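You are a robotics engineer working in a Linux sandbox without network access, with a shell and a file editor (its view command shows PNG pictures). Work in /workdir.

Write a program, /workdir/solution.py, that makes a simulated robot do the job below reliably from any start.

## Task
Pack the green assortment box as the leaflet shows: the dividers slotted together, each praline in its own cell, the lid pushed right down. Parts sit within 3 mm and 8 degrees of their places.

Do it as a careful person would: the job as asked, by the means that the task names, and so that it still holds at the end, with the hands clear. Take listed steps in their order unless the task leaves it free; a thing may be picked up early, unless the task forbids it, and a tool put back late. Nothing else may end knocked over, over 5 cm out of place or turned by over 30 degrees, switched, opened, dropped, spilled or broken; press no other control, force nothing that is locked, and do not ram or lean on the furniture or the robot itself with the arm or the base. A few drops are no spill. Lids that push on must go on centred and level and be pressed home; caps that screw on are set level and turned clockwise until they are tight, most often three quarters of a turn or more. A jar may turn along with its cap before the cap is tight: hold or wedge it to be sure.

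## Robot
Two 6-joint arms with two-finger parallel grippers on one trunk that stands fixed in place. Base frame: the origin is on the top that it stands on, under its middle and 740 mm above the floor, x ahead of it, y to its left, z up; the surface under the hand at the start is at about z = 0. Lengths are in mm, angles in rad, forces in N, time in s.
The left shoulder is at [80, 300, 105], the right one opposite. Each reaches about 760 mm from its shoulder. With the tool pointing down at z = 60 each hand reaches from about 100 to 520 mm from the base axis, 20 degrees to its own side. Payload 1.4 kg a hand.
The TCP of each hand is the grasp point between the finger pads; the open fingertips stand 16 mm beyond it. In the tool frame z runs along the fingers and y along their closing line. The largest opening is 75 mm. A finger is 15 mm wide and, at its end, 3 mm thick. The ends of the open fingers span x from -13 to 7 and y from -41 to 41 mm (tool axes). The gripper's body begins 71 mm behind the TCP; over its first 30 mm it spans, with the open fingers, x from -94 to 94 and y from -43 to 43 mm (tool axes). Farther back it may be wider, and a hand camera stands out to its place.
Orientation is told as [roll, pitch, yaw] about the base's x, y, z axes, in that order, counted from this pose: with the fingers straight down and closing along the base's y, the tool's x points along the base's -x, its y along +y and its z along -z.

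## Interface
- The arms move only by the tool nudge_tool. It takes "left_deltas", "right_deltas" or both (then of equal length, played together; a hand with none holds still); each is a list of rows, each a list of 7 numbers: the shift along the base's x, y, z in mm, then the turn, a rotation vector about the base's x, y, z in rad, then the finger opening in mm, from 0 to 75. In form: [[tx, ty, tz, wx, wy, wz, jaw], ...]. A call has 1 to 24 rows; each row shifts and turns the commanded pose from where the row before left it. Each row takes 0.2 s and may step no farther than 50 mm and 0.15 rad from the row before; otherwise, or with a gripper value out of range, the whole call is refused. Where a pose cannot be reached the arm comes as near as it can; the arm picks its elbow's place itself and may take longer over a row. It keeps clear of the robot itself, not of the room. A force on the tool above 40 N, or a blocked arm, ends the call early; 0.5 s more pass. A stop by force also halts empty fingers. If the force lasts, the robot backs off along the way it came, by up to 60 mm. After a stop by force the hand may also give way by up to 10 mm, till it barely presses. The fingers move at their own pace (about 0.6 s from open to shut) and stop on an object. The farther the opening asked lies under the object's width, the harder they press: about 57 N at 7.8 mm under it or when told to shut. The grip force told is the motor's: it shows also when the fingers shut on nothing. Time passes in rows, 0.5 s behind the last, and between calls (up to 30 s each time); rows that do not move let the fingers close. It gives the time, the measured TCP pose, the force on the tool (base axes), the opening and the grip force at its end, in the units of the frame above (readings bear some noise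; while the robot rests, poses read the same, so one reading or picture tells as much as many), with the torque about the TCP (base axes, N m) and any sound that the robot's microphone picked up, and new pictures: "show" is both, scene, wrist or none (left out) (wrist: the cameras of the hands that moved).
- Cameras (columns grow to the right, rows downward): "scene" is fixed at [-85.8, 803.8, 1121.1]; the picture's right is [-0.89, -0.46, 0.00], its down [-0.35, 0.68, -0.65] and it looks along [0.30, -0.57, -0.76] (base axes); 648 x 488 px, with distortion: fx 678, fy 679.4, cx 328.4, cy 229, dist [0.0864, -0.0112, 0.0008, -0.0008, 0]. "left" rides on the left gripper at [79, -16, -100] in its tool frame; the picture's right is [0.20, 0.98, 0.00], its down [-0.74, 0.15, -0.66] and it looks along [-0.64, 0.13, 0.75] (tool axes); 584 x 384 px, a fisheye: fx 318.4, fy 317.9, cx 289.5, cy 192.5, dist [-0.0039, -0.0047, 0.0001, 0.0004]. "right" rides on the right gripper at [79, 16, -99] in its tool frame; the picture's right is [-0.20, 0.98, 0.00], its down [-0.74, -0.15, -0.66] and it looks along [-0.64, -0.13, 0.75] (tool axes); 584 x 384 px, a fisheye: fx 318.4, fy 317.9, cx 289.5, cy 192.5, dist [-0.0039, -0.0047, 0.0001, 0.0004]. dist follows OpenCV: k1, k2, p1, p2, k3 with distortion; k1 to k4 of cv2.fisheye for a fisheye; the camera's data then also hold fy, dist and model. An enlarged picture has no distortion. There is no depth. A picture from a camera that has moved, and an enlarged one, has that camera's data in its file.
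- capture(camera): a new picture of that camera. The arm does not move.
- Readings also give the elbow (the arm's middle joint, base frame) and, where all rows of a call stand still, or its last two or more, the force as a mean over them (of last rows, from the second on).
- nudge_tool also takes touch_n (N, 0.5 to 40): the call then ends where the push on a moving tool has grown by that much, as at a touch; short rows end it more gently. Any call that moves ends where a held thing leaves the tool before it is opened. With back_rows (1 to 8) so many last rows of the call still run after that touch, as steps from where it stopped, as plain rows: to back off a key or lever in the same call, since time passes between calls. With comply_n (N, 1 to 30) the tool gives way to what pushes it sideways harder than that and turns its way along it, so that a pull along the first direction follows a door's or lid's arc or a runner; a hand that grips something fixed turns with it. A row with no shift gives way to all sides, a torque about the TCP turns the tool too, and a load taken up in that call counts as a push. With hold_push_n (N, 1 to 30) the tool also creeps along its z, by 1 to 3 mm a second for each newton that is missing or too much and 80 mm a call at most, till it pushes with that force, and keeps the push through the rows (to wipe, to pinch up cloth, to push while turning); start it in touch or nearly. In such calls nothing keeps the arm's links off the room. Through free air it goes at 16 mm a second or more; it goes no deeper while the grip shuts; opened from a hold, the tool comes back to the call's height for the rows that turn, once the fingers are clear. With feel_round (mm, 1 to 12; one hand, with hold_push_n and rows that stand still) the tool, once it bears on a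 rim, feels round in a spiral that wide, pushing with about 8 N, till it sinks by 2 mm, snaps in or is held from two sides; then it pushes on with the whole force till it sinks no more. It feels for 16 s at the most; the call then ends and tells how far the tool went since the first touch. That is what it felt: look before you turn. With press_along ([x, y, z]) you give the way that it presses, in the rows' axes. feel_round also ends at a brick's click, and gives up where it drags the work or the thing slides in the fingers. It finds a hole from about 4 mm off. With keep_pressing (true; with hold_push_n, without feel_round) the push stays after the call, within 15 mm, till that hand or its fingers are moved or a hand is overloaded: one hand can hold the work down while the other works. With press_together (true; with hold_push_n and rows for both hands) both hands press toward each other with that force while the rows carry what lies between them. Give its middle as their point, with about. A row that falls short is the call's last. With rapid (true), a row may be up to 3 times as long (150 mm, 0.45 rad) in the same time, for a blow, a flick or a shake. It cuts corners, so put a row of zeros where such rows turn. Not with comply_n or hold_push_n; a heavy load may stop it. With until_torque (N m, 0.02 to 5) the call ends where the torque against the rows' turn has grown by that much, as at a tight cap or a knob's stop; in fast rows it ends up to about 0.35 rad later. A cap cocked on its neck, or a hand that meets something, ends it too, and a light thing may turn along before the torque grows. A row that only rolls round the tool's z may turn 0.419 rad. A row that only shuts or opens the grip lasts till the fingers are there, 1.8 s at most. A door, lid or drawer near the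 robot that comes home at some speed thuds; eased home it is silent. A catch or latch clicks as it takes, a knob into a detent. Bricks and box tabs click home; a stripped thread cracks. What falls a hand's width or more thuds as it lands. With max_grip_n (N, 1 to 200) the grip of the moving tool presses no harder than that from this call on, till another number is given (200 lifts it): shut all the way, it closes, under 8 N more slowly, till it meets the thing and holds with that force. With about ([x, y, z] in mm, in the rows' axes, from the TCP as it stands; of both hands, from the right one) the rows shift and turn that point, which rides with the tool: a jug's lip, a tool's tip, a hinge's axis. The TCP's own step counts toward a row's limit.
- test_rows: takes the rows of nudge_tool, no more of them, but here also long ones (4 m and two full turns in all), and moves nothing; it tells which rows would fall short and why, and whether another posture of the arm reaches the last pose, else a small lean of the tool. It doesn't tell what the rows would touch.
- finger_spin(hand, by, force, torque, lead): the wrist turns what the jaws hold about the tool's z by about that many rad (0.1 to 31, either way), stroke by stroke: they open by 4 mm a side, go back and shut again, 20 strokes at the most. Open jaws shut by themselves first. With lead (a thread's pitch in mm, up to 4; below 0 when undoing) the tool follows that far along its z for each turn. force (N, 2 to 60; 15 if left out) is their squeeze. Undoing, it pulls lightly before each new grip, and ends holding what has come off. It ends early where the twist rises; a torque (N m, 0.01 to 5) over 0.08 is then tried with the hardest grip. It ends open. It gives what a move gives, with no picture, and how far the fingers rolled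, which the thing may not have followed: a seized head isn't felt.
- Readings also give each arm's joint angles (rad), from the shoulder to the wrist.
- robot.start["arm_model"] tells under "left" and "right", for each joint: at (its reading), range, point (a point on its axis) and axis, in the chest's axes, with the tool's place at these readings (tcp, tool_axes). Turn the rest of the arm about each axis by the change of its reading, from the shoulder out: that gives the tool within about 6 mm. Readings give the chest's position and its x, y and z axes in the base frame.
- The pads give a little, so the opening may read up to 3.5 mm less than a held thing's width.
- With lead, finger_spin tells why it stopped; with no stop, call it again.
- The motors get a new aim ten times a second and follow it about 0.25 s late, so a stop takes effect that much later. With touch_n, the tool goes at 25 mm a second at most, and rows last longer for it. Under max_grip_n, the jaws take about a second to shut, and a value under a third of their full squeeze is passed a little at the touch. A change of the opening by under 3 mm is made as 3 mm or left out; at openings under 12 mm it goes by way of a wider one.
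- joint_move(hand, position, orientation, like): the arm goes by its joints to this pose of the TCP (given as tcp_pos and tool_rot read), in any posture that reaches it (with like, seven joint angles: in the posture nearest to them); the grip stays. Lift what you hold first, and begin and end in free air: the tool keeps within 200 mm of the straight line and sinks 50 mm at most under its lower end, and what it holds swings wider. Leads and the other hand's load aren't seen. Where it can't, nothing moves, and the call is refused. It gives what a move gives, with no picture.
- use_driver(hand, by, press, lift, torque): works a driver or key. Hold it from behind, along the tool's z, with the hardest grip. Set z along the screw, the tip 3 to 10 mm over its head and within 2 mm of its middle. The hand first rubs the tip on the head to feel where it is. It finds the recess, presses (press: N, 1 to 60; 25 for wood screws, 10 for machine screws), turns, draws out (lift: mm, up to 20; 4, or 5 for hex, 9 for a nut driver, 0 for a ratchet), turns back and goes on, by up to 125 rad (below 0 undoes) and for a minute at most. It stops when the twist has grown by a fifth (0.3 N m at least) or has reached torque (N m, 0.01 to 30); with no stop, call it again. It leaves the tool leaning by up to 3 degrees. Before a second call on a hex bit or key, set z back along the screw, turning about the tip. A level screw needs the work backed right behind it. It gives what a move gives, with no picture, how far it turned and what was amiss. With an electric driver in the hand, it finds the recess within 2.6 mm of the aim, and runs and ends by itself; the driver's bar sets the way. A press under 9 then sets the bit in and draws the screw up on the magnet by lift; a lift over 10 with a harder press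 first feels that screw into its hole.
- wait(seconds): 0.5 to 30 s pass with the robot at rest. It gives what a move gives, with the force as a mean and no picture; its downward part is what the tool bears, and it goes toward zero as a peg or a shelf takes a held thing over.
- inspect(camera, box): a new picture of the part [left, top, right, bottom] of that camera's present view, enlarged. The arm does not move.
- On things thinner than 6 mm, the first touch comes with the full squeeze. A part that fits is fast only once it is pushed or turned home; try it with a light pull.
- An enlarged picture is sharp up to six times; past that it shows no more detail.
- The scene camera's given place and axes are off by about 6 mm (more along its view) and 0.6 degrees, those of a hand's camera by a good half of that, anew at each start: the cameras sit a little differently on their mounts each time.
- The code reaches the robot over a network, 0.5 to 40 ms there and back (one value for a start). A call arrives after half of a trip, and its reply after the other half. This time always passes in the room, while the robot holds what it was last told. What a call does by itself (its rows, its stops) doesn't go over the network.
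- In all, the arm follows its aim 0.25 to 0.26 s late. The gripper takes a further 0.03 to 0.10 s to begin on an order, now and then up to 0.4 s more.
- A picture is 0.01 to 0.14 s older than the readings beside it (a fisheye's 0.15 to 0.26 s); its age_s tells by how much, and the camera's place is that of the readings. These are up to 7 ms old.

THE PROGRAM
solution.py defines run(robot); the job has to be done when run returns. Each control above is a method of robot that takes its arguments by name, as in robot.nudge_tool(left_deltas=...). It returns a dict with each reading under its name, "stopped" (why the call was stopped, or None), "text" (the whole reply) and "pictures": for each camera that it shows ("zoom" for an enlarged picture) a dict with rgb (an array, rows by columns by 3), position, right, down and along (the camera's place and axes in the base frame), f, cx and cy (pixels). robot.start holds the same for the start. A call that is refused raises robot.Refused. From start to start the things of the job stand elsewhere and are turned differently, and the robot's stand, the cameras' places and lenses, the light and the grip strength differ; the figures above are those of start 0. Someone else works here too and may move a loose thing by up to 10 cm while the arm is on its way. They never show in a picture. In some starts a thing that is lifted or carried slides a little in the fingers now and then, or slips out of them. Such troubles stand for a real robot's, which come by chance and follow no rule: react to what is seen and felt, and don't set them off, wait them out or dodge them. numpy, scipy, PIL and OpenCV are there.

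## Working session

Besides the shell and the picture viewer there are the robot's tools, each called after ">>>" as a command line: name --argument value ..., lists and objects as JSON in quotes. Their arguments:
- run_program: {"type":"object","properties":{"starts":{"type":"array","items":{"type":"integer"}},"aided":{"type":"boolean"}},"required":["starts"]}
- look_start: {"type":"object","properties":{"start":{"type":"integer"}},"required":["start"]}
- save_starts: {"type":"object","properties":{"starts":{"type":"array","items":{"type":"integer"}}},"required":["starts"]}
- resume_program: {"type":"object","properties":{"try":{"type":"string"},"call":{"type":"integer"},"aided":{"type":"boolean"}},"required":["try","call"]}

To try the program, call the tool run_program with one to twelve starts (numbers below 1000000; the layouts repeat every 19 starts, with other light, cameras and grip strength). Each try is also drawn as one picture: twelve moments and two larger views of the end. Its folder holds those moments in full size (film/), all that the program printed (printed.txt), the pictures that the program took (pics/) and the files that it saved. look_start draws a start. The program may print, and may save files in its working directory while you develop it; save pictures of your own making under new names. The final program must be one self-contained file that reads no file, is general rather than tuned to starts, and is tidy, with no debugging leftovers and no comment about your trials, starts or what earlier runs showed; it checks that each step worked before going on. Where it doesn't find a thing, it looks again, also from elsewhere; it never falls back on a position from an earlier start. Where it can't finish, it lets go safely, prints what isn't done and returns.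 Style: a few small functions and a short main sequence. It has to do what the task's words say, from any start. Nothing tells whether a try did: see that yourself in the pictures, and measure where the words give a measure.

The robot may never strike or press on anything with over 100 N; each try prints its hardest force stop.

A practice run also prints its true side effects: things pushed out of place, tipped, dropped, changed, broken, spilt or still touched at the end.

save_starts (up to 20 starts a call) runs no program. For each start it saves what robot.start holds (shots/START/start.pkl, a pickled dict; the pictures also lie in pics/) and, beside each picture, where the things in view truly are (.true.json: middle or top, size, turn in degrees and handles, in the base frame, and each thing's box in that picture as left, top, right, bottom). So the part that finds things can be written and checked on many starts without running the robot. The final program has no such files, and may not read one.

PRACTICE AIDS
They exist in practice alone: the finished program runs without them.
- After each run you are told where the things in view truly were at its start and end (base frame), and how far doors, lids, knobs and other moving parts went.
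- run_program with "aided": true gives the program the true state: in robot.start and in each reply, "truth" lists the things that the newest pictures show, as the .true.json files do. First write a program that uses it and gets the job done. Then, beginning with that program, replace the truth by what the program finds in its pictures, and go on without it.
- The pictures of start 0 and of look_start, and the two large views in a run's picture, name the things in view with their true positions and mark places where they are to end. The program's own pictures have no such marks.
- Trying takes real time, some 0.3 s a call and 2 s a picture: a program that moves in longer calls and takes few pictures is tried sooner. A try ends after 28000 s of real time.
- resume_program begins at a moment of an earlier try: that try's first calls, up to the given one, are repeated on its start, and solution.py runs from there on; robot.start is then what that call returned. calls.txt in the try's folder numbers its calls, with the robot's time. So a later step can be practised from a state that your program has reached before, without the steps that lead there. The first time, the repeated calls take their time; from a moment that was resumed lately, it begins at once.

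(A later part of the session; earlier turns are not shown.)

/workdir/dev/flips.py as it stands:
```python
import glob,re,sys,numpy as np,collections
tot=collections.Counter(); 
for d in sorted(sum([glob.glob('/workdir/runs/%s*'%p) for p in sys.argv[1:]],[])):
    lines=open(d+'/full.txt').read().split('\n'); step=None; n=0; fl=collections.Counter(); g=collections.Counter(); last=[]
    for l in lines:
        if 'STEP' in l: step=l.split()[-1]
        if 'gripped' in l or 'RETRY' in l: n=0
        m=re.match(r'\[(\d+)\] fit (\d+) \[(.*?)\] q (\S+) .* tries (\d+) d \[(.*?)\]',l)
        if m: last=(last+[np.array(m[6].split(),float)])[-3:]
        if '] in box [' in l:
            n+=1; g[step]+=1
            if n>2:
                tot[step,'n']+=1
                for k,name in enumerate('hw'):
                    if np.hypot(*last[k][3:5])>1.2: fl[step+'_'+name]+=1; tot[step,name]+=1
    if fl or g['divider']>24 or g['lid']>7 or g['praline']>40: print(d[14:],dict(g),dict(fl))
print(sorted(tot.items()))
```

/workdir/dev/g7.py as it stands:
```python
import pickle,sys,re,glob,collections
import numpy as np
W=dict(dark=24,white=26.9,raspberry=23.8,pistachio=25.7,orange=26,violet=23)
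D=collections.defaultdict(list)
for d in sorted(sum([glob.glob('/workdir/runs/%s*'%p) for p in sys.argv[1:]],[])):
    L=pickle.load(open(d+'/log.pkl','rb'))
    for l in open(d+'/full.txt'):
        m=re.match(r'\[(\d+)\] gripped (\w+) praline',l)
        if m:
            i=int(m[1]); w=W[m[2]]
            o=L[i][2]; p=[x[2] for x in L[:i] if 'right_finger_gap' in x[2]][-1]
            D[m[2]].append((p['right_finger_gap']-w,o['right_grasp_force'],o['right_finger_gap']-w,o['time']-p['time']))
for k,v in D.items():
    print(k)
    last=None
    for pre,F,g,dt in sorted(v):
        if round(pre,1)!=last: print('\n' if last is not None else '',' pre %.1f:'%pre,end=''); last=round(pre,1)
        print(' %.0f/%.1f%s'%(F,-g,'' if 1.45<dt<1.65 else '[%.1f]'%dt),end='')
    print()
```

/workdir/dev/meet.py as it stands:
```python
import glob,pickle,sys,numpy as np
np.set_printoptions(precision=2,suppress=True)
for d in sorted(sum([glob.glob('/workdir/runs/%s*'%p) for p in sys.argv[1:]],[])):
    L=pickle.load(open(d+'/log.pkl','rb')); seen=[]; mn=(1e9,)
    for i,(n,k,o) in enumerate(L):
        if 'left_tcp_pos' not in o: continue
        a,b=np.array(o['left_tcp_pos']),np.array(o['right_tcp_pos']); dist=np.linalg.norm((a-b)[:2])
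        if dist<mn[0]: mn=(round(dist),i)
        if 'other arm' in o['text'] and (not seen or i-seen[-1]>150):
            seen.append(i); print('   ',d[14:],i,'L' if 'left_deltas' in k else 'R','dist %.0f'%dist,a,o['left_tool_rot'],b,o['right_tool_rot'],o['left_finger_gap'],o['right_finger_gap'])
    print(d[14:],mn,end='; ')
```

```bash
cd /workdir && ls runs | tail -10 && python3 dev/meet.py 044 | tail -10; python3 dev/flips.py 044 | tail -10; python3 dev/g7.py 044 | tail -5; ls dev
```

```text
043_start97
043_start98
044_start100
044_start101
044_start102
044_start103
044_start104
044_start89
044_start94
044_start97
044_start100 (202, 617); 044_start101 (210, 174); 044_start102 (202, 635); 044_start103 (220, 331); 044_start104 (201, 633); 044_start89 (223, 644); 044_start94 (202, 389); 044_start97 (201, 713); 044_start100 {'divider': 18, 'praline': 23, 'lid': 9} {}
044_start97 {'divider': 29, 'praline': 19, 'lid': 7} {'divider_h': 6}
[(('divider', 'h'), 6), (('divider', 'n'), 110), (('lid', 'n'), 31), (('praline', 'n'), 78)]
  pre 2.6: 8/2.3[1.1]
  pre 2.7: 6/1.9[0.9] 8/2.3[1.1]
  pre 2.8: 8/2.3[1.1]
  pre 2.9: 9/2.4[1.1]
  pre 3.0: 5/1.9[0.9] 5/1.9[1.1]
an1.py
an2.py
an3.py
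an4.py
an5.py
an6.py
an7.py
base.py
cal.py
col.py
d_arm_old.py
dv.py
ed.py
fit.py
flips.py
g.py
g2.py
g3.py
g4.py
g5.py
g6.py
g7.py
g8.py
g9.py
ikc.py
lay.py
lib.py
m.py
m_grip.py
m_grip2.py
m_grip3.py
m_lid.py
m_settle.py
meet.py
mkhunt.py
mkwide.py
mont.py
plot.py
reach.py
rec.py
s.sh
slides.py
t1.py
t10.py
t11.py
t12.py
t13.py
t14.py
t15.py
t16.py
t17.py
t18.py
t19.py
t2.py
t20.py
t21.py
t22.py
t23.py
t24.py
t25.py
t26.py
t27.py
t28.py
t29.py
t3.py
t4.py
t5.py
t6.py
t7.py
t8.py
t9.py
taps.py
taps2.py
taps3.py
tp.py
tq.py
tr.py
v.py
ws.py
z.py
```

View /workdir/runs/044_start89/film.png

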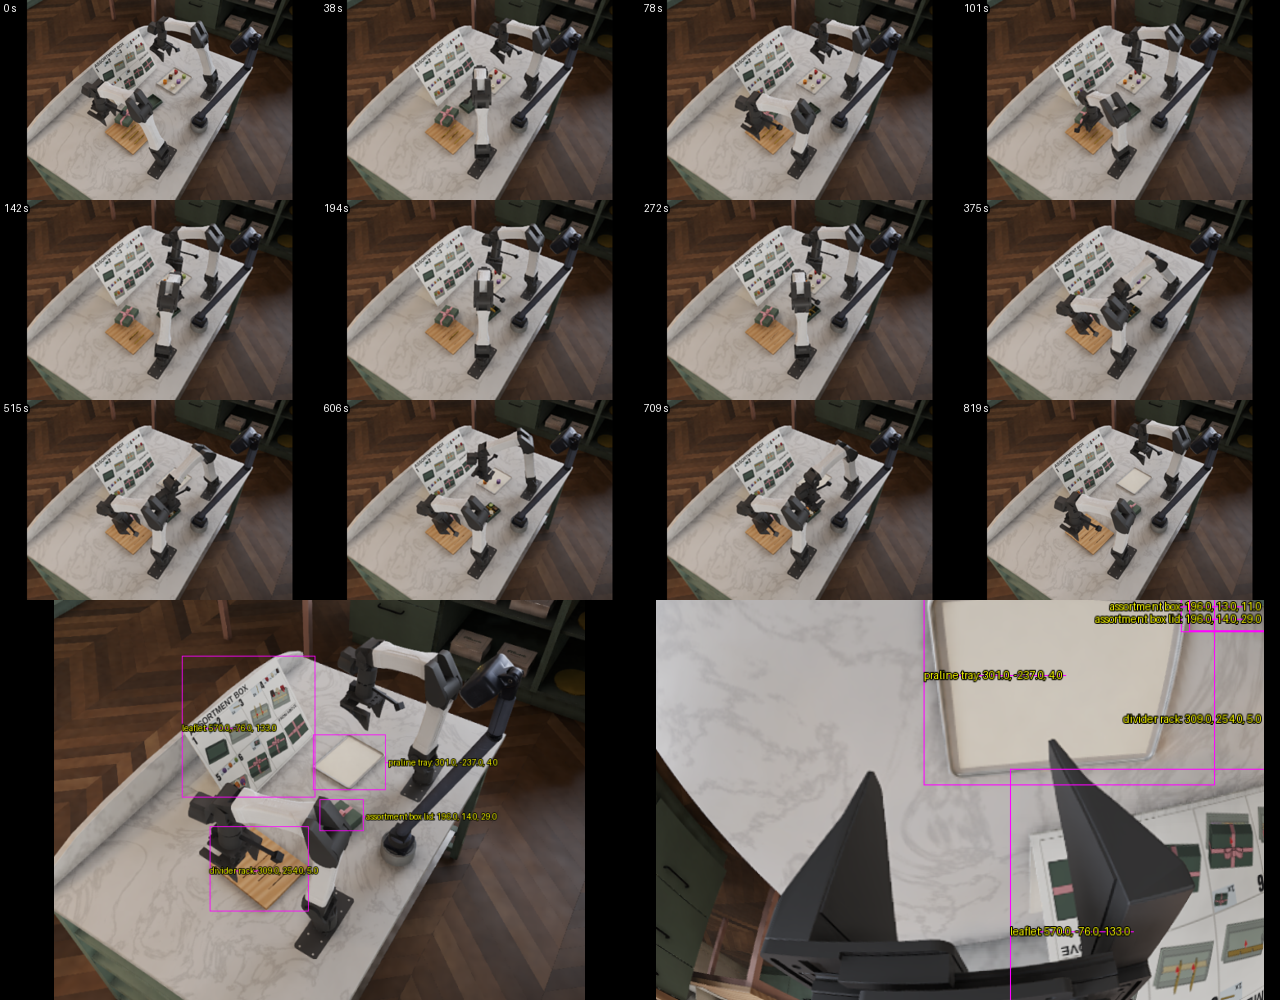

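>>> run_program --starts '[105,106,107,108,109,110,111,112,113,114,115,116]' --aided true

```text
start 105: the program ran to its end; ended at 813 s after 725 calls; force stops 0; side effects: none; picture: runs/045_start105/film.png
truly, at the start (base frame, mm): assortment box middle [267.0, 14.0, 11.0], turned 130.0 degrees; long divider middle [305.0, 285.0, 14.0], turned -116.0 degrees; short divider middle [233.0, 320.0, 14.0], turned -116.0 degrees; short divider middle [269.0, 302.0, 14.0], turned -116.0 degrees; dark praline middle [332.0, -242.0, 16.0], turned -68.0 degrees; white praline middle [273.0, -175.0, 16.0], turned -136.0 degrees; raspberry praline middle [326.0, -302.0, 16.0], turned -51.0 degrees; pistachio praline middle [260.0, -294.0, 16.0], turned -102.0 degrees; orange praline middle [339.0, -182.0, 16.0], turned -85.0 degrees; violet praline middle [267.0, -235.0, 16.0], turned -119.0 degrees; assortment box lid middle [360.0, 259.0, 35.0], turned -116.0 degrees; divider rack middle [301.0, 287.0, 5.0], turned -116.0 degrees; praline tray middle [300.0, -238.0, 4.0], turned -96.0 degrees; leaflet middle [511.0, -85.0, 133.0], turned -89.0 degrees
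truly, at the end (base frame, mm): assortment box middle [268.0, 14.0, 11.0], turned 130.0 degrees; long divider middle [268.0, 14.0, 13.0], turned 130.0 degrees; short divider middle [280.0, 0.0, 13.0], turned 40.0 degrees; short divider middle [255.0, 29.0, 13.0], turned 40.0 degrees; dark praline middle [276.0, -28.0, 16.0], turned 132.0 degrees; white praline middle [254.0, 2.0, 16.0], turned -50.0 degrees; raspberry praline middle [230.0, 31.0, 16.0], turned 128.0 degrees; pistachio praline middle [309.0, -5.0, 16.0], turned -50.0 degrees; orange praline middle [282.0, 27.0, 16.0], turned -50.0 degrees; violet praline middle [258.0, 55.0, 16.0], turned -49.0 degrees; assortment box lid middle [267.0, 14.0, 29.0], turned 130.0 degrees; divider rack middle [300.0, 288.0, 5.0], turned -116.0 degrees; praline tray middle [300.0, -238.0, 4.0], turned -96.0 degrees; leaflet middle [511.0, -85.0, 133.0], turned -89.0 degrees
Done: the box is packed and closed.

start 106: the program ran to its end; ended at 735 s after 672 calls; force stops 0; side effects: none; picture: runs/045_start106/film.png
truly, at the start (base frame, mm): assortment box middle [239.0, -3.0, 11.0], turned -72.0 degrees; long divider middle [311.0, 245.0, 14.0], turned -90.0 degrees; short divider middle [231.0, 245.0, 14.0], turned -90.0 degrees; short divider middle [271.0, 245.0, 14.0], turned -90.0 degrees; dark praline middle [331.0, -230.0, 16.0], turned -68.0 degrees; white praline middle [271.0, -164.0, 16.0], turned -136.0 degrees; raspberry praline middle [325.0, -289.0, 16.0], turned -51.0 degrees; pistachio praline middle [259.0, -283.0, 16.0], turned -102.0 degrees; orange praline middle [336.0, -170.0, 16.0], turned -85.0 degrees; violet praline middle [265.0, -223.0, 16.0], turned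 -119.0 degrees; assortment box lid middle [385.0, 166.0, 33.0], turned -95.0 degrees; divider rack middle [306.0, 245.0, 5.0], turned -90.0 degrees; praline tray middle [298.0, -226.0, 4.0], turned -96.0 degrees; leaflet middle [555.0, 34.0, 133.0], turned -89.0 degrees
truly, at the end (base frame, mm): assortment box middle [239.0, -3.0, 11.0], turned -72.0 degrees; long divider middle [240.0, -3.0, 13.0], turned -73.0 degrees; short divider middle [245.0, -22.0, 13.0], turned 17.0 degrees; short divider middle [234.0, 15.0, 13.0], turned 17.0 degrees; dark praline middle [232.0, -45.0, 16.0], turned 108.0 degrees; white praline middle [221.0, -9.0, 16.0], turned -75.0 degrees; raspberry praline middle [210.0, 29.0, 16.0], turned 104.0 degrees; pistachio praline middle [269.0, -35.0, 16.0], turned -72.0 degrees; orange praline middle [257.0, 3.0, 16.0], turned -72.0 degrees; violet praline middle [246.0, 40.0, 16.0], turned -72.0 degrees; assortment box lid middle [239.0, -2.0, 29.0], turned -72.0 degrees; divider rack middle [310.0, 245.0, 5.0], turned -90.0 degrees; praline tray middle [298.0, -226.0, 4.0], turned -96.0 degrees; leaflet middle [555.0, 34.0, 133.0], turned -89.0 degrees
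Done: the box is packed and closed.

start 107: the program ran to its end; ended at 813 s after 686 calls; force stops 0; side effects: none; picture: runs/045_start107/film.png
truly, at the start (base frame, mm): assortment box middle [304.0, 2.0, 11.0], turned -47.0 degrees; long divider middle [297.0, 266.0, 14.0], turned -100.0 degrees; short divider middle [219.0, 280.0, 14.0], turned -100.0 degrees; short divider middle [258.0, 273.0, 14.0], turned -100.0 degrees; dark praline middle [339.0, -245.0, 16.0], turned -62.0 degrees; white praline middle [273.0, -185.0, 16.0], turned -130.0 degrees; raspberry praline middle [339.0, -305.0, 16.0], turned -45.0 degrees; pistachio praline middle [273.0, -305.0, 16.0], turned -96.0 degrees; orange praline middle [339.0, -185.0, 16.0], turned -79.0 degrees; violet praline middle [273.0, -245.0, 16.0], turned -113.0 degrees; assortment box lid middle [403.0, 298.0, 34.0], turned -161.0 degrees; divider rack middle [292.0, 267.0, 5.0], turned -100.0 degrees; praline tray middle [306.0, -245.0, 4.0], turned -90.0 degrees; leaflet middle [568.0, -22.0, 133.0], turned -90.0 degrees
truly, at the end (base frame, mm): assortment box middle [205.0, 2.0, 11.0], turned -47.0 degrees; long divider middle [205.0, 2.0, 13.0], turned 133.0 degrees; short divider middle [218.0, -12.0, 13.0], turned 43.0 degrees; short divider middle [192.0, 15.0, 13.0], turned 43.0 degrees; dark praline middle [216.0, -39.0, 16.0], turned 136.0 degrees; white praline middle [192.0, -11.0, 16.0], turned -46.0 degrees; raspberry praline middle [165.0, 17.0, 16.0], turned 132.0 degrees; pistachio praline middle [245.0, -12.0, 16.0], turned -47.0 degrees; orange praline middle [219.0, 16.0, 16.0], turned -47.0 degrees; violet praline middle [193.0, 44.0, 16.0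], turned -46.0 degrees; assortment box lid middle [205.0, 3.0, 29.0], turned 133.0 degrees; divider rack middle [292.0, 267.0, 5.0], turned -100.0 degrees; praline tray middle [306.0, -245.0, 4.0], turned -90.0 degrees; leaflet middle [568.0, -22.0, 133.0], turned -90.0 degrees
Done: the box is packed and closed.

start 108: the program ran to its end; ended at 815 s after 736 calls; force stops 0; side effects: none; picture: runs/045_start108/film.png
truly, at the start (base frame, mm): assortment box middle [325.0, 13.0, 11.0], turned 78.0 degrees; long divider middle [314.0, 253.0, 14.0], turned -98.0 degrees; short divider middle [235.0, 264.0, 14.0], turned -98.0 degrees; short divider middle [275.0, 258.0, 14.0], turned -98.0 degrees; dark praline middle [333.0, -242.0, 16.0], turned -69.0 degrees; white praline middle [276.0, -174.0, 16.0], turned -137.0 degrees; raspberry praline middle [326.0, -301.0, 16.0], turned -52.0 degrees; pistachio praline middle [260.0, -293.0, 16.0], turned -103.0 degrees; orange praline middle [341.0, -182.0, 16.0], turned -86.0 degrees; violet praline middle [268.0, -233.0, 16.0], turned -120.0 degrees; assortment box lid middle [385.0, 175.0, 33.0], turned -84.0 degrees; divider rack middle [309.0, 254.0, 5.0], turned -98.0 degrees; praline tray middle [301.0, -237.0, 4.0], turned -97.0 degrees; leaflet middle [570.0, -76.0, 133.0], turned -93.0 degrees
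truly, at the end (base frame, mm): assortment box middle [194.0, 13.0, 11.0], turned 78.0 degrees; long divider middle [194.0, 14.0, 13.0], turned -102.0 degrees; short divider middle [191.0, -5.0, 13.0], turned -12.0 degrees; short divider middle [199.0, 32.0, 13.0], turned -12.0 degrees; white praline middle [176.0, 17.0, 16.0], turned -102.0 degrees; raspberry praline middle [184.0, 55.0, 16.0], turned 79.0 degrees; pistachio praline middle [205.0, -29.0, 16.0], turned -103.0 degrees; orange praline middle [214.0, 8.0, 16.0], turned -101.0 degrees; violet praline middle [221.0, 46.0, 16.0], turned -101.0 degrees; assortment box lid middle [194.0, 14.0, 29.0], turned -102.0 degrees; divider rack middle [309.0, 254.0, 5.0], turned -98.0 degrees; praline tray middle [301.0, -237.0, 4.0], turned -97.0 degrees; leaflet middle [570.0, -76.0, 133.0], turned -93.0 degrees
Done: the box is packed and closed.

start 109: the program ran to its end; ended at 876 s after 821 calls; force stops 0; side effects: none; picture: runs/045_start109/film.png
truly, at the start (base frame, mm): assortment box middle [227.0, 57.0, 11.0], turned 171.0 degrees; long divider middle [296.0, 286.0, 14.0], turned -70.0 degrees; short divider middle [221.0, 259.0, 14.0], turned -70.0 degrees; short divider middle [259.0, 272.0, 14.0], turned -70.0 degrees; dark praline middle [338.0, -241.0, 16.0], turned -63.0 degrees; white praline middle [273.0, -181.0, 16.0], turned -131.0 degrees; raspberry praline middle [338.0, -301.0, 16.0], turned -46.0 degrees; pistachio praline middle [272.0, -301.0, 16.0], turned -97.0 degrees; orange praline middle [339.0, -181.0, 16.0], turned -80.0 degrees; violet praline middle [273.0, -241.0, 16.0], turned -114.0 degrees; assortment box lid middle [354.0, 306.0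, 35.0], turned -70.0 degrees; divider rack middle [292.0, 284.0, 5.0], turned -70.0 degrees; praline tray middle [305.0, -241.0, 4.0], turned -91.0 degrees; leaflet middle [544.0, -122.0, 133.0], turned -82.0 degrees
truly, at the end (base frame, mm): assortment box middle [226.0, 55.0, 11.0], turned 171.0 degrees; long divider middle [226.0, 56.0, 13.0], turned -9.0 degrees; short divider middle [245.0, 53.0, 13.0], turned -99.0 degrees; short divider middle [207.0, 59.0, 13.0], turned -99.0 degrees; dark praline middle [190.0, 80.0, 16.0], turned -9.0 degrees; white praline middle [228.0, 74.0, 16.0], turned 171.0 degrees; raspberry praline middle [267.0, 68.0, 16.0], turned -10.0 degrees; pistachio praline middle [185.0, 42.0, 16.0], turned 171.0 degrees; orange praline middle [223.0, 35.0, 16.0], turned 172.0 degrees; violet praline middle [260.0, 29.0, 16.0], turned 171.0 degrees; assortment box lid middle [227.0, 55.0, 29.0], turned -9.0 degrees; divider rack middle [292.0, 284.0, 5.0], turned -70.0 degrees; praline tray middle [305.0, -241.0, 4.0], turned -91.0 degrees; leaflet middle [544.0, -122.0, 133.0], turned -82.0 degrees
Done: the box is packed and closed.

start 110: the program ran to its end; ended at 868 s after 775 calls; force stops 0; side effects: none; picture: runs/045_start110/film.png
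truly, at the start (base frame, mm): assortment box middle [258.0, 35.0, 11.0], turned 5.0 degrees; long divider middle [306.0, 239.0, 14.0], turned -101.0 degrees; short divider middle [227.0, 254.0, 14.0], turned -101.0 degrees; short divider middle [266.0, 246.0, 14.0], turned -101.0 degrees; dark praline middle [339.0, -245.0, 16.0], turned -62.0 degrees; white praline middle [273.0, -185.0, 16.0], turned -130.0 degrees; raspberry praline middle [339.0, -305.0, 16.0], turned -45.0 degrees; pistachio praline middle [273.0, -305.0, 16.0], turned -96.0 degrees; orange praline middle [339.0, -185.0, 16.0], turned -79.0 degrees; violet praline middle [273.0, -245.0, 16.0], turned -113.0 degrees; assortment box lid middle [390.0, 200.0, 35.0], turned 67.0 degrees; divider rack middle [301.0, 240.0, 5.0], turned -101.0 degrees; praline tray middle [306.0, -245.0, 4.0], turned -90.0 degrees; leaflet middle [569.0, -39.0, 133.0], turned -90.0 degrees
truly, at the end (base frame, mm): assortment box middle [210.0, 38.0, 11.0], turned 5.0 degrees; long divider middle [211.0, 38.0, 13.0], turned 5.0 degrees; short divider middle [192.0, 36.0, 13.0], turned -85.0 degrees; short divider middle [229.0, 39.0, 13.0], turned -85.0 degrees; dark praline middle [171.0, 54.0, 16.0], turned 6.0 degrees; white praline middle [208.0, 57.0, 16.0], turned -174.0 degrees; raspberry praline middle [247.0, 61.0, 16.0], turned 4.0 degrees; pistachio praline middle [173.0, 16.0, 16.0], turned -176.0 degrees; orange praline middle [211.0, 19.0, 16.0], turned -174.0 degrees; violet praline middle [250.0, 21.0, 16.0], turned -176.0 degrees; assortment box lid middle [210.0, 38.0, 29.0], turned 5.0 degrees; praline tray middle [306.0, -245.0, 4.0], turned -90.0 degrees; divider rack middle [302.0,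 240.0, 5.0], turned -100.0 degrees; leaflet middle [569.0, -39.0, 133.0], turned -90.0 degrees
[333] RETRY the raspberry praline no longer lies as it did [ 337.8 -302.8   50. ]
Done: the box is packed and closed.

start 111: the program ran to its end; ended at 852 s after 723 calls; force stops 0; side effects: none; picture: runs/045_start111/film.png
truly, at the start (base frame, mm): assortment box middle [305.0, 144.0, 11.0], turned -19.0 degrees; long divider middle [291.0, 386.0, 14.0], turned -79.0 degrees; short divider middle [213.0, 370.0, 14.0], turned -79.0 degrees; short divider middle [252.0, 378.0, 14.0], turned -79.0 degrees; dark praline middle [339.0, -145.0, 16.0], turned -62.0 degrees; white praline middle [273.0, -85.0, 16.0], turned -130.0 degrees; raspberry praline middle [339.0, -205.0, 16.0], turned -45.0 degrees; pistachio praline middle [273.0, -205.0, 16.0], turned -96.0 degrees; orange praline middle [339.0, -85.0, 16.0], turned -79.0 degrees; violet praline middle [273.0, -145.0, 16.0], turned -113.0 degrees; assortment box lid middle [351.0, 398.0, 35.0], turned -79.0 degrees; divider rack middle [286.0, 385.0, 5.0], turned -79.0 degrees; praline tray middle [306.0, -145.0, 4.0], turned -90.0 degrees; leaflet middle [573.0, 101.0, 133.0], turned -97.0 degrees
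truly, at the end (base frame, mm): assortment box middle [205.0, 33.0, 11.0], turned -20.0 degrees; long divider middle [205.0, 33.0, 13.0], turned 160.0 degrees; short divider middle [223.0, 27.0, 13.0], turned 71.0 degrees; short divider middle [187.0, 40.0, 13.0], turned 70.0 degrees; dark praline middle [234.0, 2.0, 16.0], turned 161.0 degrees; white praline middle [199.0, 16.0, 16.0], turned 160.0 degrees; raspberry praline middle [162.0, 27.0, 16.0], turned 159.0 degrees; pistachio praline middle [247.0, 38.0, 16.0], turned 160.0 degrees; orange praline middle [211.0, 53.0, 16.0], turned 162.0 degrees; violet praline middle [175.0, 64.0, 16.0], turned -19.0 degrees; assortment box lid middle [206.0, 33.0, 29.0], turned 160.0 degrees; divider rack middle [284.0, 385.0, 5.0], turned -79.0 degrees; praline tray middle [306.0, -145.0, 4.0], turned -90.0 degrees; leaflet middle [573.0, 101.0, 133.0], turned -97.0 degrees
Done: the box is packed and closed.

start 112: the program ran to its end; ended at 765 s after 589 calls; force stops 0; side effects: none; picture: runs/045_start112/film.png
truly, at the start (base frame, mm): assortment box middle [218.0, 38.0, 11.0], turned -129.0 degrees; long divider middle [296.0, 260.0, 14.0], turned -114.0 degrees; short divider middle [223.0, 293.0, 14.0], turned -114.0 degrees; short divider middle [260.0, 277.0, 14.0], turned -114.0 degrees; dark praline middle [335.0, -254.0, 16.0], turned -64.0 degrees; white praline middle [271.0, -192.0, 16.0], turned -132.0 degrees; raspberry praline middle [332.0, -314.0, 16.0], turned -47.0 degrees; pistachio praline middle [267.0, -312.0, 16.0], turned -98.0 degrees; orange praline middle [337.0, -195.0, 16.0], turned -81.0 degrees; violet praline middle [269.0, -252.0, 16.0],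 turned -115.0 degrees; assortment box lid middle [352.0, 235.0, 35.0], turned -114.0 degrees; divider rack middle [292.0, 262.0, 5.0], turned -114.0 degrees; praline tray middle [302.0, -253.0, 4.0], turned -92.0 degrees; leaflet middle [557.0, -84.0, 133.0], turned -93.0 degrees
truly, at the end (base frame, mm): assortment box middle [218.0, 40.0, 11.0], turned -129.0 degrees; long divider middle [218.0, 40.0, 13.0], turned 51.0 degrees; short divider middle [206.0, 25.0, 13.0], turned 141.0 degrees; short divider middle [230.0, 55.0, 13.0], turned 141.0 degrees; dark praline middle [306.0, -92.0, 12.0], turned 89.0 degrees; white praline middle [203.0, 52.0, 16.0], turned -129.0 degrees; raspberry praline middle [227.0, 82.0, 16.0], turned 52.0 degrees; pistachio praline middle [267.0, -312.0, 16.0], turned -98.0 degrees; orange praline middle [337.0, -195.0, 16.0], turned -81.0 degrees; violet praline middle [269.0, -252.0, 16.0], turned -115.0 degrees; assortment box lid middle [352.0, 235.0, 35.0], turned -114.0 degrees; divider rack middle [292.0, 262.0, 5.0], turned -114.0 degrees; praline tray middle [302.0, -253.0, 4.0], turned -92.0 degrees; leaflet middle [557.0, -84.0, 133.0], turned -93.0 degrees
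dark praline over the box [185.6  10.3  77.3]
[518] RETRY the cameras don't show the dark praline over the box [185.7   8.5  78.5]
[535] RETRY the cameras don't show the dark praline over the box [187.5   8.8  77.6]
[552] RETRY the cameras don't show the dark praline over the box [184.6   8.6  78.8]
[563] RETRY the watching hand does not see the box [ 274.  -331.   137.2]
[584] RETRY the cameras don't show the dark praline over the box [186.1   9.1  77. ]
Stopped, since the dark praline does not get into its place. Not done: dark praline, pistachio praline, orange praline, violet praline, lid.

start 113: the program ran to its end; ended at 917 s after 808 calls; force stops 0; side effects: none; picture: runs/045_start113/film.png
truly, at the start (base frame, mm): assortment box middle [292.0, -5.0, 11.0], turned -129.0 degrees; long divider middle [295.0, 292.0, 14.0], turned -96.0 degrees; short divider middle [215.0, 301.0, 14.0], turned -96.0 degrees; short divider middle [255.0, 296.0, 14.0], turned -96.0 degrees; dark praline middle [339.0, -245.0, 16.0], turned -62.0 degrees; white praline middle [273.0, -185.0, 16.0], turned -130.0 degrees; raspberry praline middle [339.0, -305.0, 16.0], turned -45.0 degrees; pistachio praline middle [273.0, -305.0, 16.0], turned -96.0 degrees; orange praline middle [339.0, -185.0, 16.0], turned -79.0 degrees; violet praline middle [273.0, -245.0, 16.0], turned -113.0 degrees; assortment box lid middle [401.0, 371.0, 30.0], turned 144.0 degrees; divider rack middle [290.0, 293.0, 5.0], turned -96.0 degrees; praline tray middle [306.0, -245.0, 4.0], turned -90.0 degrees; leaflet middle [521.0, -62.0, 133.0], turned -85.0 degrees; wall rack middle [141.0, 270.0, -182.0], turned -90.0 degrees; roof rack middle [141.0, -270.0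, -182.0], turned -90.0 degrees
truly, at the end (base frame, mm): assortment box middle [211.0, 52.0, 11.0], turned -131.0 degrees; long divider middle [211.0, 52.0, 13.0], turned 49.0 degrees; short divider middle [198.0, 37.0, 13.0], turned 139.0 degrees; short divider middle [224.0, 66.0, 13.0], turned 139.0 degrees; dark praline middle [172.0, 35.0, 16.0], turned 49.0 degrees; white praline middle [197.0, 65.0, 16.0], turned -130.0 degrees; raspberry praline middle [222.0, 94.0, 16.0], turned 49.0 degrees; pistachio praline middle [200.0, 10.0, 16.0], turned -130.0 degrees; orange praline middle [225.0, 39.0, 16.0], turned -130.0 degrees; violet praline middle [251.0, 68.0, 16.0], turned -130.0 degrees; assortment box lid middle [212.0, 51.0, 29.0], turned 49.0 degrees; divider rack middle [291.0, 292.0, 5.0], turned -96.0 degrees; praline tray middle [306.0, -245.0, 4.0], turned -90.0 degrees; roof rack middle [141.0, -270.0, -182.0], turned -90.0 degrees; wall rack middle [141.0, 270.0, -182.0], turned -90.0 degrees; leaflet middle [521.0, -62.0, 133.0], turned -85.0 degrees
[19] RETRY the box no longer lies as it did [268.7 330.  134.1]
Done: the box is packed and closed.

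start 114: the program ran to its end; ended at 877 s after 779 calls; force stops 0; side effects: none; picture: runs/045_start114/film.png
truly, at the start (base frame, mm): assortment box middle [309.0, -24.0, 11.0], turned -22.0 degrees; long divider middle [286.0, 320.0, 14.0], turned -85.0 degrees; short divider middle [206.0, 313.0, 14.0], turned -85.0 degrees; short divider middle [246.0, 316.0, 14.0], turned -85.0 degrees; dark praline middle [339.0, -233.0, 16.0], turned -62.0 degrees; white praline middle [273.0, -173.0, 16.0], turned -130.0 degrees; raspberry praline middle [338.0, -293.0, 16.0], turned -45.0 degrees; pistachio praline middle [272.0, -293.0, 16.0], turned -96.0 degrees; orange praline middle [339.0, -173.0, 16.0], turned -79.0 degrees; violet praline middle [273.0, -233.0, 16.0], turned -113.0 degrees; assortment box lid middle [366.0, 378.0, 33.0], turned 8.0 degrees; praline tray middle [306.0, -233.0, 4.0], turned -90.0 degrees; divider rack middle [281.0, 319.0, 5.0], turned -85.0 degrees; leaflet middle [569.0, -24.0, 133.0], turned -100.0 degrees
truly, at the end (base frame, mm): assortment box middle [203.0, -23.0, 11.0], turned -22.0 degrees; long divider middle [203.0, -23.0, 13.0], turned 158.0 degrees; short divider middle [220.0, -30.0, 13.0], turned 68.0 degrees; short divider middle [186.0, -16.0, 13.0], turned 68.0 degrees; dark praline middle [230.0, -53.0, 16.0], turned -19.0 degrees; white praline middle [196.0, -42.0, 16.0], turned 158.0 degrees; raspberry praline middle [160.0, -25.0, 16.0], turned 156.0 degrees; pistachio praline middle [245.0, -21.0, 16.0], turned 159.0 degrees; orange praline middle [210.0, -5.0, 16.0], turned 154.0 degrees; violet praline middle [175.0, 10.0, 16.0], turned -22.0 degrees; assortment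 box lid middle [202.0, -23.0, 29.0], turned -22.0 degrees; divider rack middle [282.0, 319.0, 5.0], turned -85.0 degrees; praline tray middle [306.0, -233.0, 4.0], turned -90.0 degrees; leaflet middle [569.0, -24.0, 133.0], turned -100.0 degrees
Done: the box is packed and closed.

start 115: the program ran to its end; ended at 809 s after 728 calls; force stops 0; side effects: none; picture: runs/045_start115/film.png
truly, at the start (base frame, mm): assortment box middle [268.0, 1.0, 11.0], turned 126.0 degrees; long divider middle [311.0, 286.0, 14.0], turned -106.0 degrees; short divider middle [234.0, 308.0, 14.0], turned -106.0 degrees; short divider middle [273.0, 297.0, 14.0], turned -106.0 degrees; dark praline middle [327.0, -233.0, 16.0], turned -72.0 degrees; white praline middle [272.0, -163.0, 16.0], turned -140.0 degrees; raspberry praline middle [316.0, -292.0, 16.0], turned -55.0 degrees; pistachio praline middle [251.0, -281.0, 16.0], turned -106.0 degrees; orange praline middle [337.0, -174.0, 16.0], turned -89.0 degrees; violet praline middle [262.0, -222.0, 16.0], turned -123.0 degrees; assortment box lid middle [425.0, 353.0, 32.0], turned 76.0 degrees; divider rack middle [306.0, 287.0, 5.0], turned -106.0 degrees; praline tray middle [294.0, -227.0, 4.0], turned -100.0 degrees; leaflet middle [546.0, -66.0, 133.0], turned -82.0 degrees
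truly, at the end (base frame, mm): assortment box middle [270.0, 2.0, 11.0], turned 126.0 degrees; long divider middle [270.0, 3.0, 13.0], turned 126.0 degrees; short divider middle [281.0, -13.0, 13.0], turned 36.0 degrees; short divider middle [258.0, 18.0, 13.0], turned 36.0 degrees; dark praline middle [278.0, -40.0, 16.0], turned 127.0 degrees; white praline middle [253.0, -9.0, 16.0], turned -53.0 degrees; raspberry praline middle [232.0, 22.0, 16.0], turned 126.0 degrees; pistachio praline middle [309.0, -19.0, 16.0], turned -54.0 degrees; orange praline middle [285.0, 13.0, 16.0], turned -54.0 degrees; violet praline middle [262.0, 46.0, 16.0], turned -53.0 degrees; assortment box lid middle [270.0, 3.0, 29.0], turned -54.0 degrees; divider rack middle [302.0, 288.0, 5.0], turned -106.0 degrees; praline tray middle [294.0, -227.0, 4.0], turned -100.0 degrees; leaflet middle [546.0, -66.0, 133.0], turned -82.0 degrees
Done: the box is packed and closed.

start 116: the program ran to its end; ended at 857 s after 722 calls; force stops 0; side effects: none; picture: runs/045_start116/film.png
truly, at the start (base frame, mm): assortment box middle [243.0, -128.0, 11.0], turned -69.0 degrees; long divider middle [261.0, 175.0, 14.0], turned -94.0 degrees; short divider middle [181.0, 180.0, 14.0], turned -94.0 degrees; short divider middle [221.0, 177.0, 14.0], turned -94.0 degrees; dark praline middle [289.0, -335.0, 16.0], turned -61.0 degrees; white praline middle [222.0, -276.0, 16.0], turned -129.0 degrees; raspberry praline middle [290.0, -395.0, 16.0], turned -44.0 degrees; pistachio praline middle [224.0, -396.0, 16.0], turned -95.0 degrees; orange praline middle [288.0, -275.0, 16.0], turned -78.0 degrees; violet praline middle [224.0, -336.0, 16.0],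 turned -112.0 degrees; assortment box lid middle [340.0, 111.0, 33.0], turned -103.0 degrees; praline tray middle [256.0, -335.0, 4.0], turned -89.0 degrees; leaflet middle [522.0, -119.0, 133.0], turned -86.0 degrees; divider rack middle [256.0, 175.0, 5.0], turned -94.0 degrees
truly, at the end (base frame, mm): assortment box middle [205.0, -38.0, 11.0], turned -69.0 degrees; long divider middle [205.0, -38.0, 13.0], turned -69.0 degrees; short divider middle [212.0, -56.0, 13.0], turned 21.0 degrees; short divider middle [198.0, -20.0, 13.0], turned 21.0 degrees; dark praline middle [201.0, -80.0, 16.0], turned 111.0 degrees; white praline middle [187.0, -45.0, 16.0], turned -70.0 degrees; raspberry praline middle [174.0, -9.0, 16.0], turned 111.0 degrees; pistachio praline middle [237.0, -67.0, 16.0], turned 110.0 degrees; orange praline middle [224.0, -32.0, 16.0], turned 110.0 degrees; violet praline middle [210.0, 3.0, 16.0], turned -69.0 degrees; assortment box lid middle [204.0, -38.0, 29.0], turned -69.0 degrees; praline tray middle [256.0, -335.0, 4.0], turned -89.0 degrees; divider rack middle [255.0, 175.0, 5.0], turned -94.0 degrees; leaflet middle [522.0, -119.0, 133.0], turned -86.0 degrees
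Done: the box is packed and closed.
```

```bash
cd /workdir && cat dev/s.sh; cat dev/rec.py; grep -n "STEP" runs/045_start112/full.txt; awk '/STEP dark/{f=1} f' runs/045_start112/full.txt | cut -c1-190 | head -70
```

```text
#!/bin/bash
# condensed log
grep -v -E "\] (fit|colour|stage|TEXT)" /workdir/runs/$1/full.txt | sed -E 's/ +/ /g; s/ F \[.*gap/ gap/; s/\[ /[/g; s/ \]/]/g; s/-?0\. /0 /g' | cut -c1-${2:-130}
import pickle, time, traceback, sys, io
np.set_printoptions(precision=2,suppress=True,linewidth=170)
DBG={'n':0,'ims':[],'r':None}
def d6(x): return np.r_[x[:3],np.degrees(x[3:])].round(1)
def note(kind,*a):
    r=DBG['r']; tag=f'[{len(r.log)-1}]'
    if kind=='look': a[1].idx=DBG['n']; a[1].side=a[0].side; DBG['n']+=1
    elif kind=='parts': DBG.setdefault('parts',{})[round((a[0]+a[1])/2,6)]=a
    elif kind=='fit':
        shape,guess,T,views,q,att=a
        print(tag,'fit',len(shape.points),[getattr(v,'idx',-1) for v in views],'q %.2f'%q,'(%.2f %.2f)'%DBG.get('parts',{}).get(round(q,6),(0,0)),'tries',att+1,'d',d6(six_of(inv(guess)@T)),'at',T[:3,3].round())
        for v in views:
            k,_,o=contour(shape,T,v); DBG['ims'].append((getattr(v,'idx',-1),q,v.pixels(apply(T,shape.points[k])).astype(np.float32),o))
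        DBG.setdefault('fits',[]).append((len(shape.points),guess,T,q,[(getattr(v,'idx',-1),v.pose,[(len(s.points),t,m) for s,t,m in v.screens]) for v in views]))
    elif kind=='stopped': print(tag,'STOPPED',a[0].reply['stopped'],[l[:150] for l in a[0].reply['text'].split('\n') if 'reach' in l],a[0].tool[:3,3],'gap',a[0].gap)
    elif kind=='gripped': A=a[0]; print(tag,'gripped',a[1].name,'gap',A.gap,'F',A.reply[A.side+'_grasp_force'],'held err',d6(six_of(a[2]@A.held)))
    elif kind=='inbox':
        A,P,T=a; print(tag,'in box' if A.load else 'FINAL '+P.name,None if T is None else d6(six_of(inv(P.place@(HALF_TURN if (inv(P.place)@T)[0,0]<0 else np.eye(4)))@T)),'held',d6(six_of(A.held@DOWN@(HALF_TURN if (A.held@DOWN)[0,0]<0 else np.eye(4)))),'F',A.reply[A.side+'_contact_force'],'gap',A.gap)
    elif kind=='colour': print(tag,'colour',a[0],[(k,float(v)) for k,v in sorted(a[1].items(),key=lambda x:x[1])[:2]])
    elif kind=='final': print(tag,'FINAL',a[0].name,None if a[1] is None else d6(six_of(inv(a[2])@a[1])))
    else: print(tag,kind,*[round(x,2) if isinstance(x,float) else x for x in a])
class Rec:
    def __init__(s,robot):
        s.r=robot; s.log=[('start',{},robot.start)]; s.start=robot.start; s.Refused=robot.Refused; DBG['r']=s
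    def __getattr__(s,n):
        f=getattr(s.r,n)
        def g(**k):
            o=f(**k); s.log.append((n,k,o))
            for l in o['text'].split('\n'):
                if any(w in l for w in ('sound','heard','thud','click','slid','left the','reach')): print(f'[{len(s.log)-1}] TEXT',l[:200])
            return o
        return g
    def save(s): pickle.dump(s.log,open('log.pkl','wb')); pickle.dump((DBG['ims'],DBG.get('fits')),open('fits.pkl','wb'))
_run=run
def run(robot):
    r=Rec(robot); out=sys.stdout; buf=sys.stdout=io.StringIO()
    try: _run(r)
    except Exception: print(traceback.format_exc()[-700:])
    r.save(); sys.stdout=out; open('full.txt','w').write(buf.getvalue()); print('\n'.join(l[:140] for l in buf.getvalue().split('\n') if any(w in l for w in ('RETRY','Trouble','Error','one:','WEDGED')))[-600:])
3:[4] STEP long divider
40:[86] STEP short divider
79:[158] STEP short divider
148:[271] STEP raspberry praline
176:[344] STEP white praline
201:[403] STEP dark praline
[403] STEP dark praline
[407] fit 274 [101] q 0.92 (0.93 0.91) tries 2 d [-0.  -0.  -0.1  0.2 -0.1 -0. ] at [ 330. -258.    0.]
[410] fit 274 [102] q 0.95 (0.97 0.93) tries 2 d [ 0.  0.  0.  0.  0. -0.] at [ 331. -256.    2.]
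[416] fit 274 [103] q 0.95 (0.97 0.93) tries 2 d [-0.4 -1.1 -0.1 -0.1  0.2  0.3] at [ 332. -256.    2.]
[429] gap 0.1
[431] gripped dark praline gap 21.9 F 8.8 held err [-0.6 -0.1  0.8 -0.2  0.1 -0.1]
[436] fit 692 [104] q 0.88 (0.84 0.92) tries 2 d [ 0.5 -0.2 -2.1 -0.2 -0.1  0.1] at [ 1. -0. -2.]
[437] fit 692 [105] q 0.37 (0.37 0.37) tries 18 d [ 0.5 -0.2 -0.7  0.2 -0.   0.1] at [ 0. -0. -1.]
[437] in box None held [-0.6  0.1 28.2 -0.2 -0.1  0.1] F [-0.2, 0.7, -0.5] gap 21.9
[437] RETRY the cameras don't show the dark praline over the box [184.2  11.   78.7]
Trying the dark praline again, since the cameras don't show the dark praline over the box.
[445] fit 692 [107] q 0.48 (0.36 0.60) tries 18 d [-0.8  3.7  1.3 -1.2  0.4 -3.3] at [212.  28.   1.]
[448] fit 692 [108] q 0.46 (0.45 0.46) tries 18 d [16.8 -5.2 -1.2  0.2 -0.7 -0.2] at [227.  38.   0.]
[448] RETRY the watching hand does not see the box [ 273.1 -331.5  134. ]
Trying the dark praline again, since the watching hand does not see the box.
[460] fit 692 [110] q 0.45 (0.35 0.55) tries 18 d [ 0.9  2.2  1.3 -1.1  0.5 -3.3] at [213.  28.   1.]
[463] fit 692 [111] q 0.45 (0.39 0.51) tries 18 d [20.5 -5.1 -0.2 -0.1 -1.  -0.1] at [229.  41.   1.]
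[463] RETRY the watching hand does not see the box [ 266.6 -330.1  137.3]
Trying the dark praline again, since the watching hand does not see the box.
[475] fit 692 [113] q 0.43 (0.34 0.52) tries 18 d [ 0.1  3.3  0.5 -1.2  0.3 -3.3] at [212.  28.   1.]
[478] fit 692 [114] q 0.50 (0.50 0.49) tries 18 d [13.1 -5.5 -0.5  0.2 -0.4 -0.3] at [225.  35.   0.]
[483] fit 692 [115] q 0.87 (0.83 0.91) tries 2 d [ 1.6  0.6  0.4  0.   0.  -0. ] at [2. 1. 0.]
[484] fit 692 [116] q 0.36 (0.37 0.35) tries 18 d [ 0.1  0.3 -0.5  0.4 -0.1  0.2] at [ 0.  0. -1.]
[484] in box None held [-0.6  0.1 28.2 -0.2 -0.1  0.1] F [0.1, -0.1, 0.5] gap 21.9
[484] RETRY the cameras don't show the dark praline over the box [184.    9.3  78.4]
Trying the dark praline again, since the cameras don't show the dark praline over the box.
[492] fit 692 [118] q 0.47 (0.35 0.59) tries 18 d [ 0.5  2.8  0.7 -1.   0.5 -3.4] at [212.  28.   1.]
[495] fit 692 [119] q 0.47 (0.46 0.48) tries 18 d [16.9 -5.8 -0.6  0.2 -0.7 -0.1] at [227.  38.  -0.]
[500] fit 692 [120] q 0.88 (0.84 0.92) tries 2 d [ 1.1  1.1  0.4  0.1 -0.   0.2] at [1. 1. 0.]
[501] fit 692 [121] q 0.37 (0.34 0.39) tries 18 d [-0.1 -0.5 -0.7  0.3  0.2 -0.2] at [-0. -0. -1.]
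[501] in box None held [-0.6  0.1 28.2 -0.2 -0.1  0.1] F [0.7, 0.3, -0.8] gap 21.9
[501] RETRY the cameras don't show the dark praline over the box [185.6  10.3  77.3]
Trying the dark praline again, since the cameras don't show the dark praline over the box.
[509] fit 692 [123] q 0.49 (0.35 0.64) tries 18 d [ 0.6  2.5  0.7 -0.9  0.6 -3.4] at [212.  29.   1.]
[512] fit 692 [124] q 0.54 (0.35 0.73) tries 18 d [19.8 -7.1 -1.5  0.2 -1.3 -0. ] at [230.  40.  -1.]
[517] fit 692 [125] q 0.88 (0.83 0.93) tries 2 d [1.1 0.8 0.5 0.2 0.  0.1] at [1. 1. 0.]
[518] fit 692 [126] q 0.39 (0.31 0.48) tries 18 d [ 0.6  1.3  0.7 -0.4  0.3  0. ] at [1. 1. 1.]
[518] in box None held [-0.6  0.1 28.2 -0.2 -0.1  0.1] F [-0.3, 0.1, 0.0] gap 21.9
[518] RETRY the cameras don't show the dark praline over the box [185.7   8.5  78.5]
Trying the dark praline again, since the cameras don't show the dark praline over the box.
[526] fit 692 [128] q 0.42 (0.32 0.53) tries 18 d [ 1.6  1.3 -1.2 -2.   0.7 -3. ] at [214.  29.  -1.]
[529] fit 692 [129] q 0.48 (0.49 0.46) tries 18 d [11.5 -4.7  1.2  1.  -0.6 -0.5] at [225.  35.   0.]
[534] fit 692 [130] q 0.87 (0.82 0.92) tries 2 d [-0.4  2.2  0.4  0.2 -0.  -0.2] at [-0.  2.  0.]
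[535] fit 692 [131] q 0.37 (0.36 0.38) tries 18 d [-0.5  0.4 -0.8  0.4  0.2 -0.1] at [-0.  0. -1.]
[535] in box None held [-0.6  0.1 28.2 -0.2 -0.1  0.1] F [-0.6, -0.2, 0.1] gap 21.9
[535] RETRY the cameras don't show the dark praline over the box [187.5   8.8  77.6]
Trying the dark praline again, since the cameras don't show the dark praline over the box.
[543] fit 692 [133] q 0.44 (0.35 0.53) tries 18 d [-0.7  1.6  0.4 -0.7  0.2 -3.3] at [212.  29.   0.]
[546] fit 692 [134] q 0.49 (0.48 0.50) tries 18 d [16.1 -6.1 -0.4 -0.2 -0.4 -0.2] at [227.  38.   0.]
[551] fit 692 [135] q 0.87 (0.82 0.92) tries 2 d [1.  1.  0.3 0.1 0.1 0.1] at [1. 1. 0.]
[552] fit 692 [136] q 0.34 (0.33 0.36) tries 18 d [ 0.4 -0.8 -0.6  0.3  0.1 -0.2] at [ 0. -1. -1.]
[552] in box None held [-0.6  0.1 28.2 -0.2 -0.1  0.1] F [0.5, -0.5, 0.1] gap 21.9
[552] RETRY the cameras don't show the dark praline over the box [184.6   8.6  78.8]
Trying the dark praline again, since the cameras don't show the dark praline over the box.
[560] fit 692 [138] q 0.45 (0.33 0.58) tries 18 d [ 0.8  1.3 -1.3 -1.9  0.3 -2.9] at [213.  28.  -1.]
[563] fit 692 [139] q 0.45 (0.40 0.51) tries 18 d [20.3 -4.6  1.6  0.9 -0.9 -0.5] at [229.  42.   0.]
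[563] RETRY the watching hand does not see the box [ 274.  -331.   137.2]
Trying the dark praline again, since the watching hand does not see the box.
[575] fit 692 [141] q 0.46 (0.35 0.58) tries 18 d [ 0.1  3.1  0.4 -0.9  0.2 -3.1] at [213.  28.   0.]
[578] fit 692 [142] q 0.49 (0.49 0.48) tries 18 d [12.7 -5.2 -0.3 -0.1 -0.3 -0.4] at [224.  35.   0.]
[583] fit 692 [143] q 0.87 (0.83 0.92) tries 3 d [ 0.9  2.1  0.4  0.2 -0.   0. ] at [1. 2. 0.]
[584] fit 692 [144] q 0.35 (0.34 0.37) tries 18 d [-0.1 -0.4 -0.9  0.2  0.2 -0.3] at [-0. -0. -1.]
[584] in box None held [-0.6  0.1 28.2 -0.2 -0.1  0.1] F [1.0, -0.3, 0.4] gap 21.9
[584] RETRY the cameras don't show the dark praline over the box [186.1   9.1  77. ]
Trying the dark praline again, since the cameras don't show the dark praline over the box.
Stopped, since the dark praline does not get into its place. Not done: dark praline, pistachio praline, orange praline, violet praline, lid.
[588] TEXT stopped in row 15 (right hand): the held thing left the tool; the commanded pose is now the measured one
[588] STOPPED stopped in row 15 (right hand): the held thing left the tool; the commanded pose is now the measured one [] [ 297.  -125.2   95.3] gap 0.0
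```

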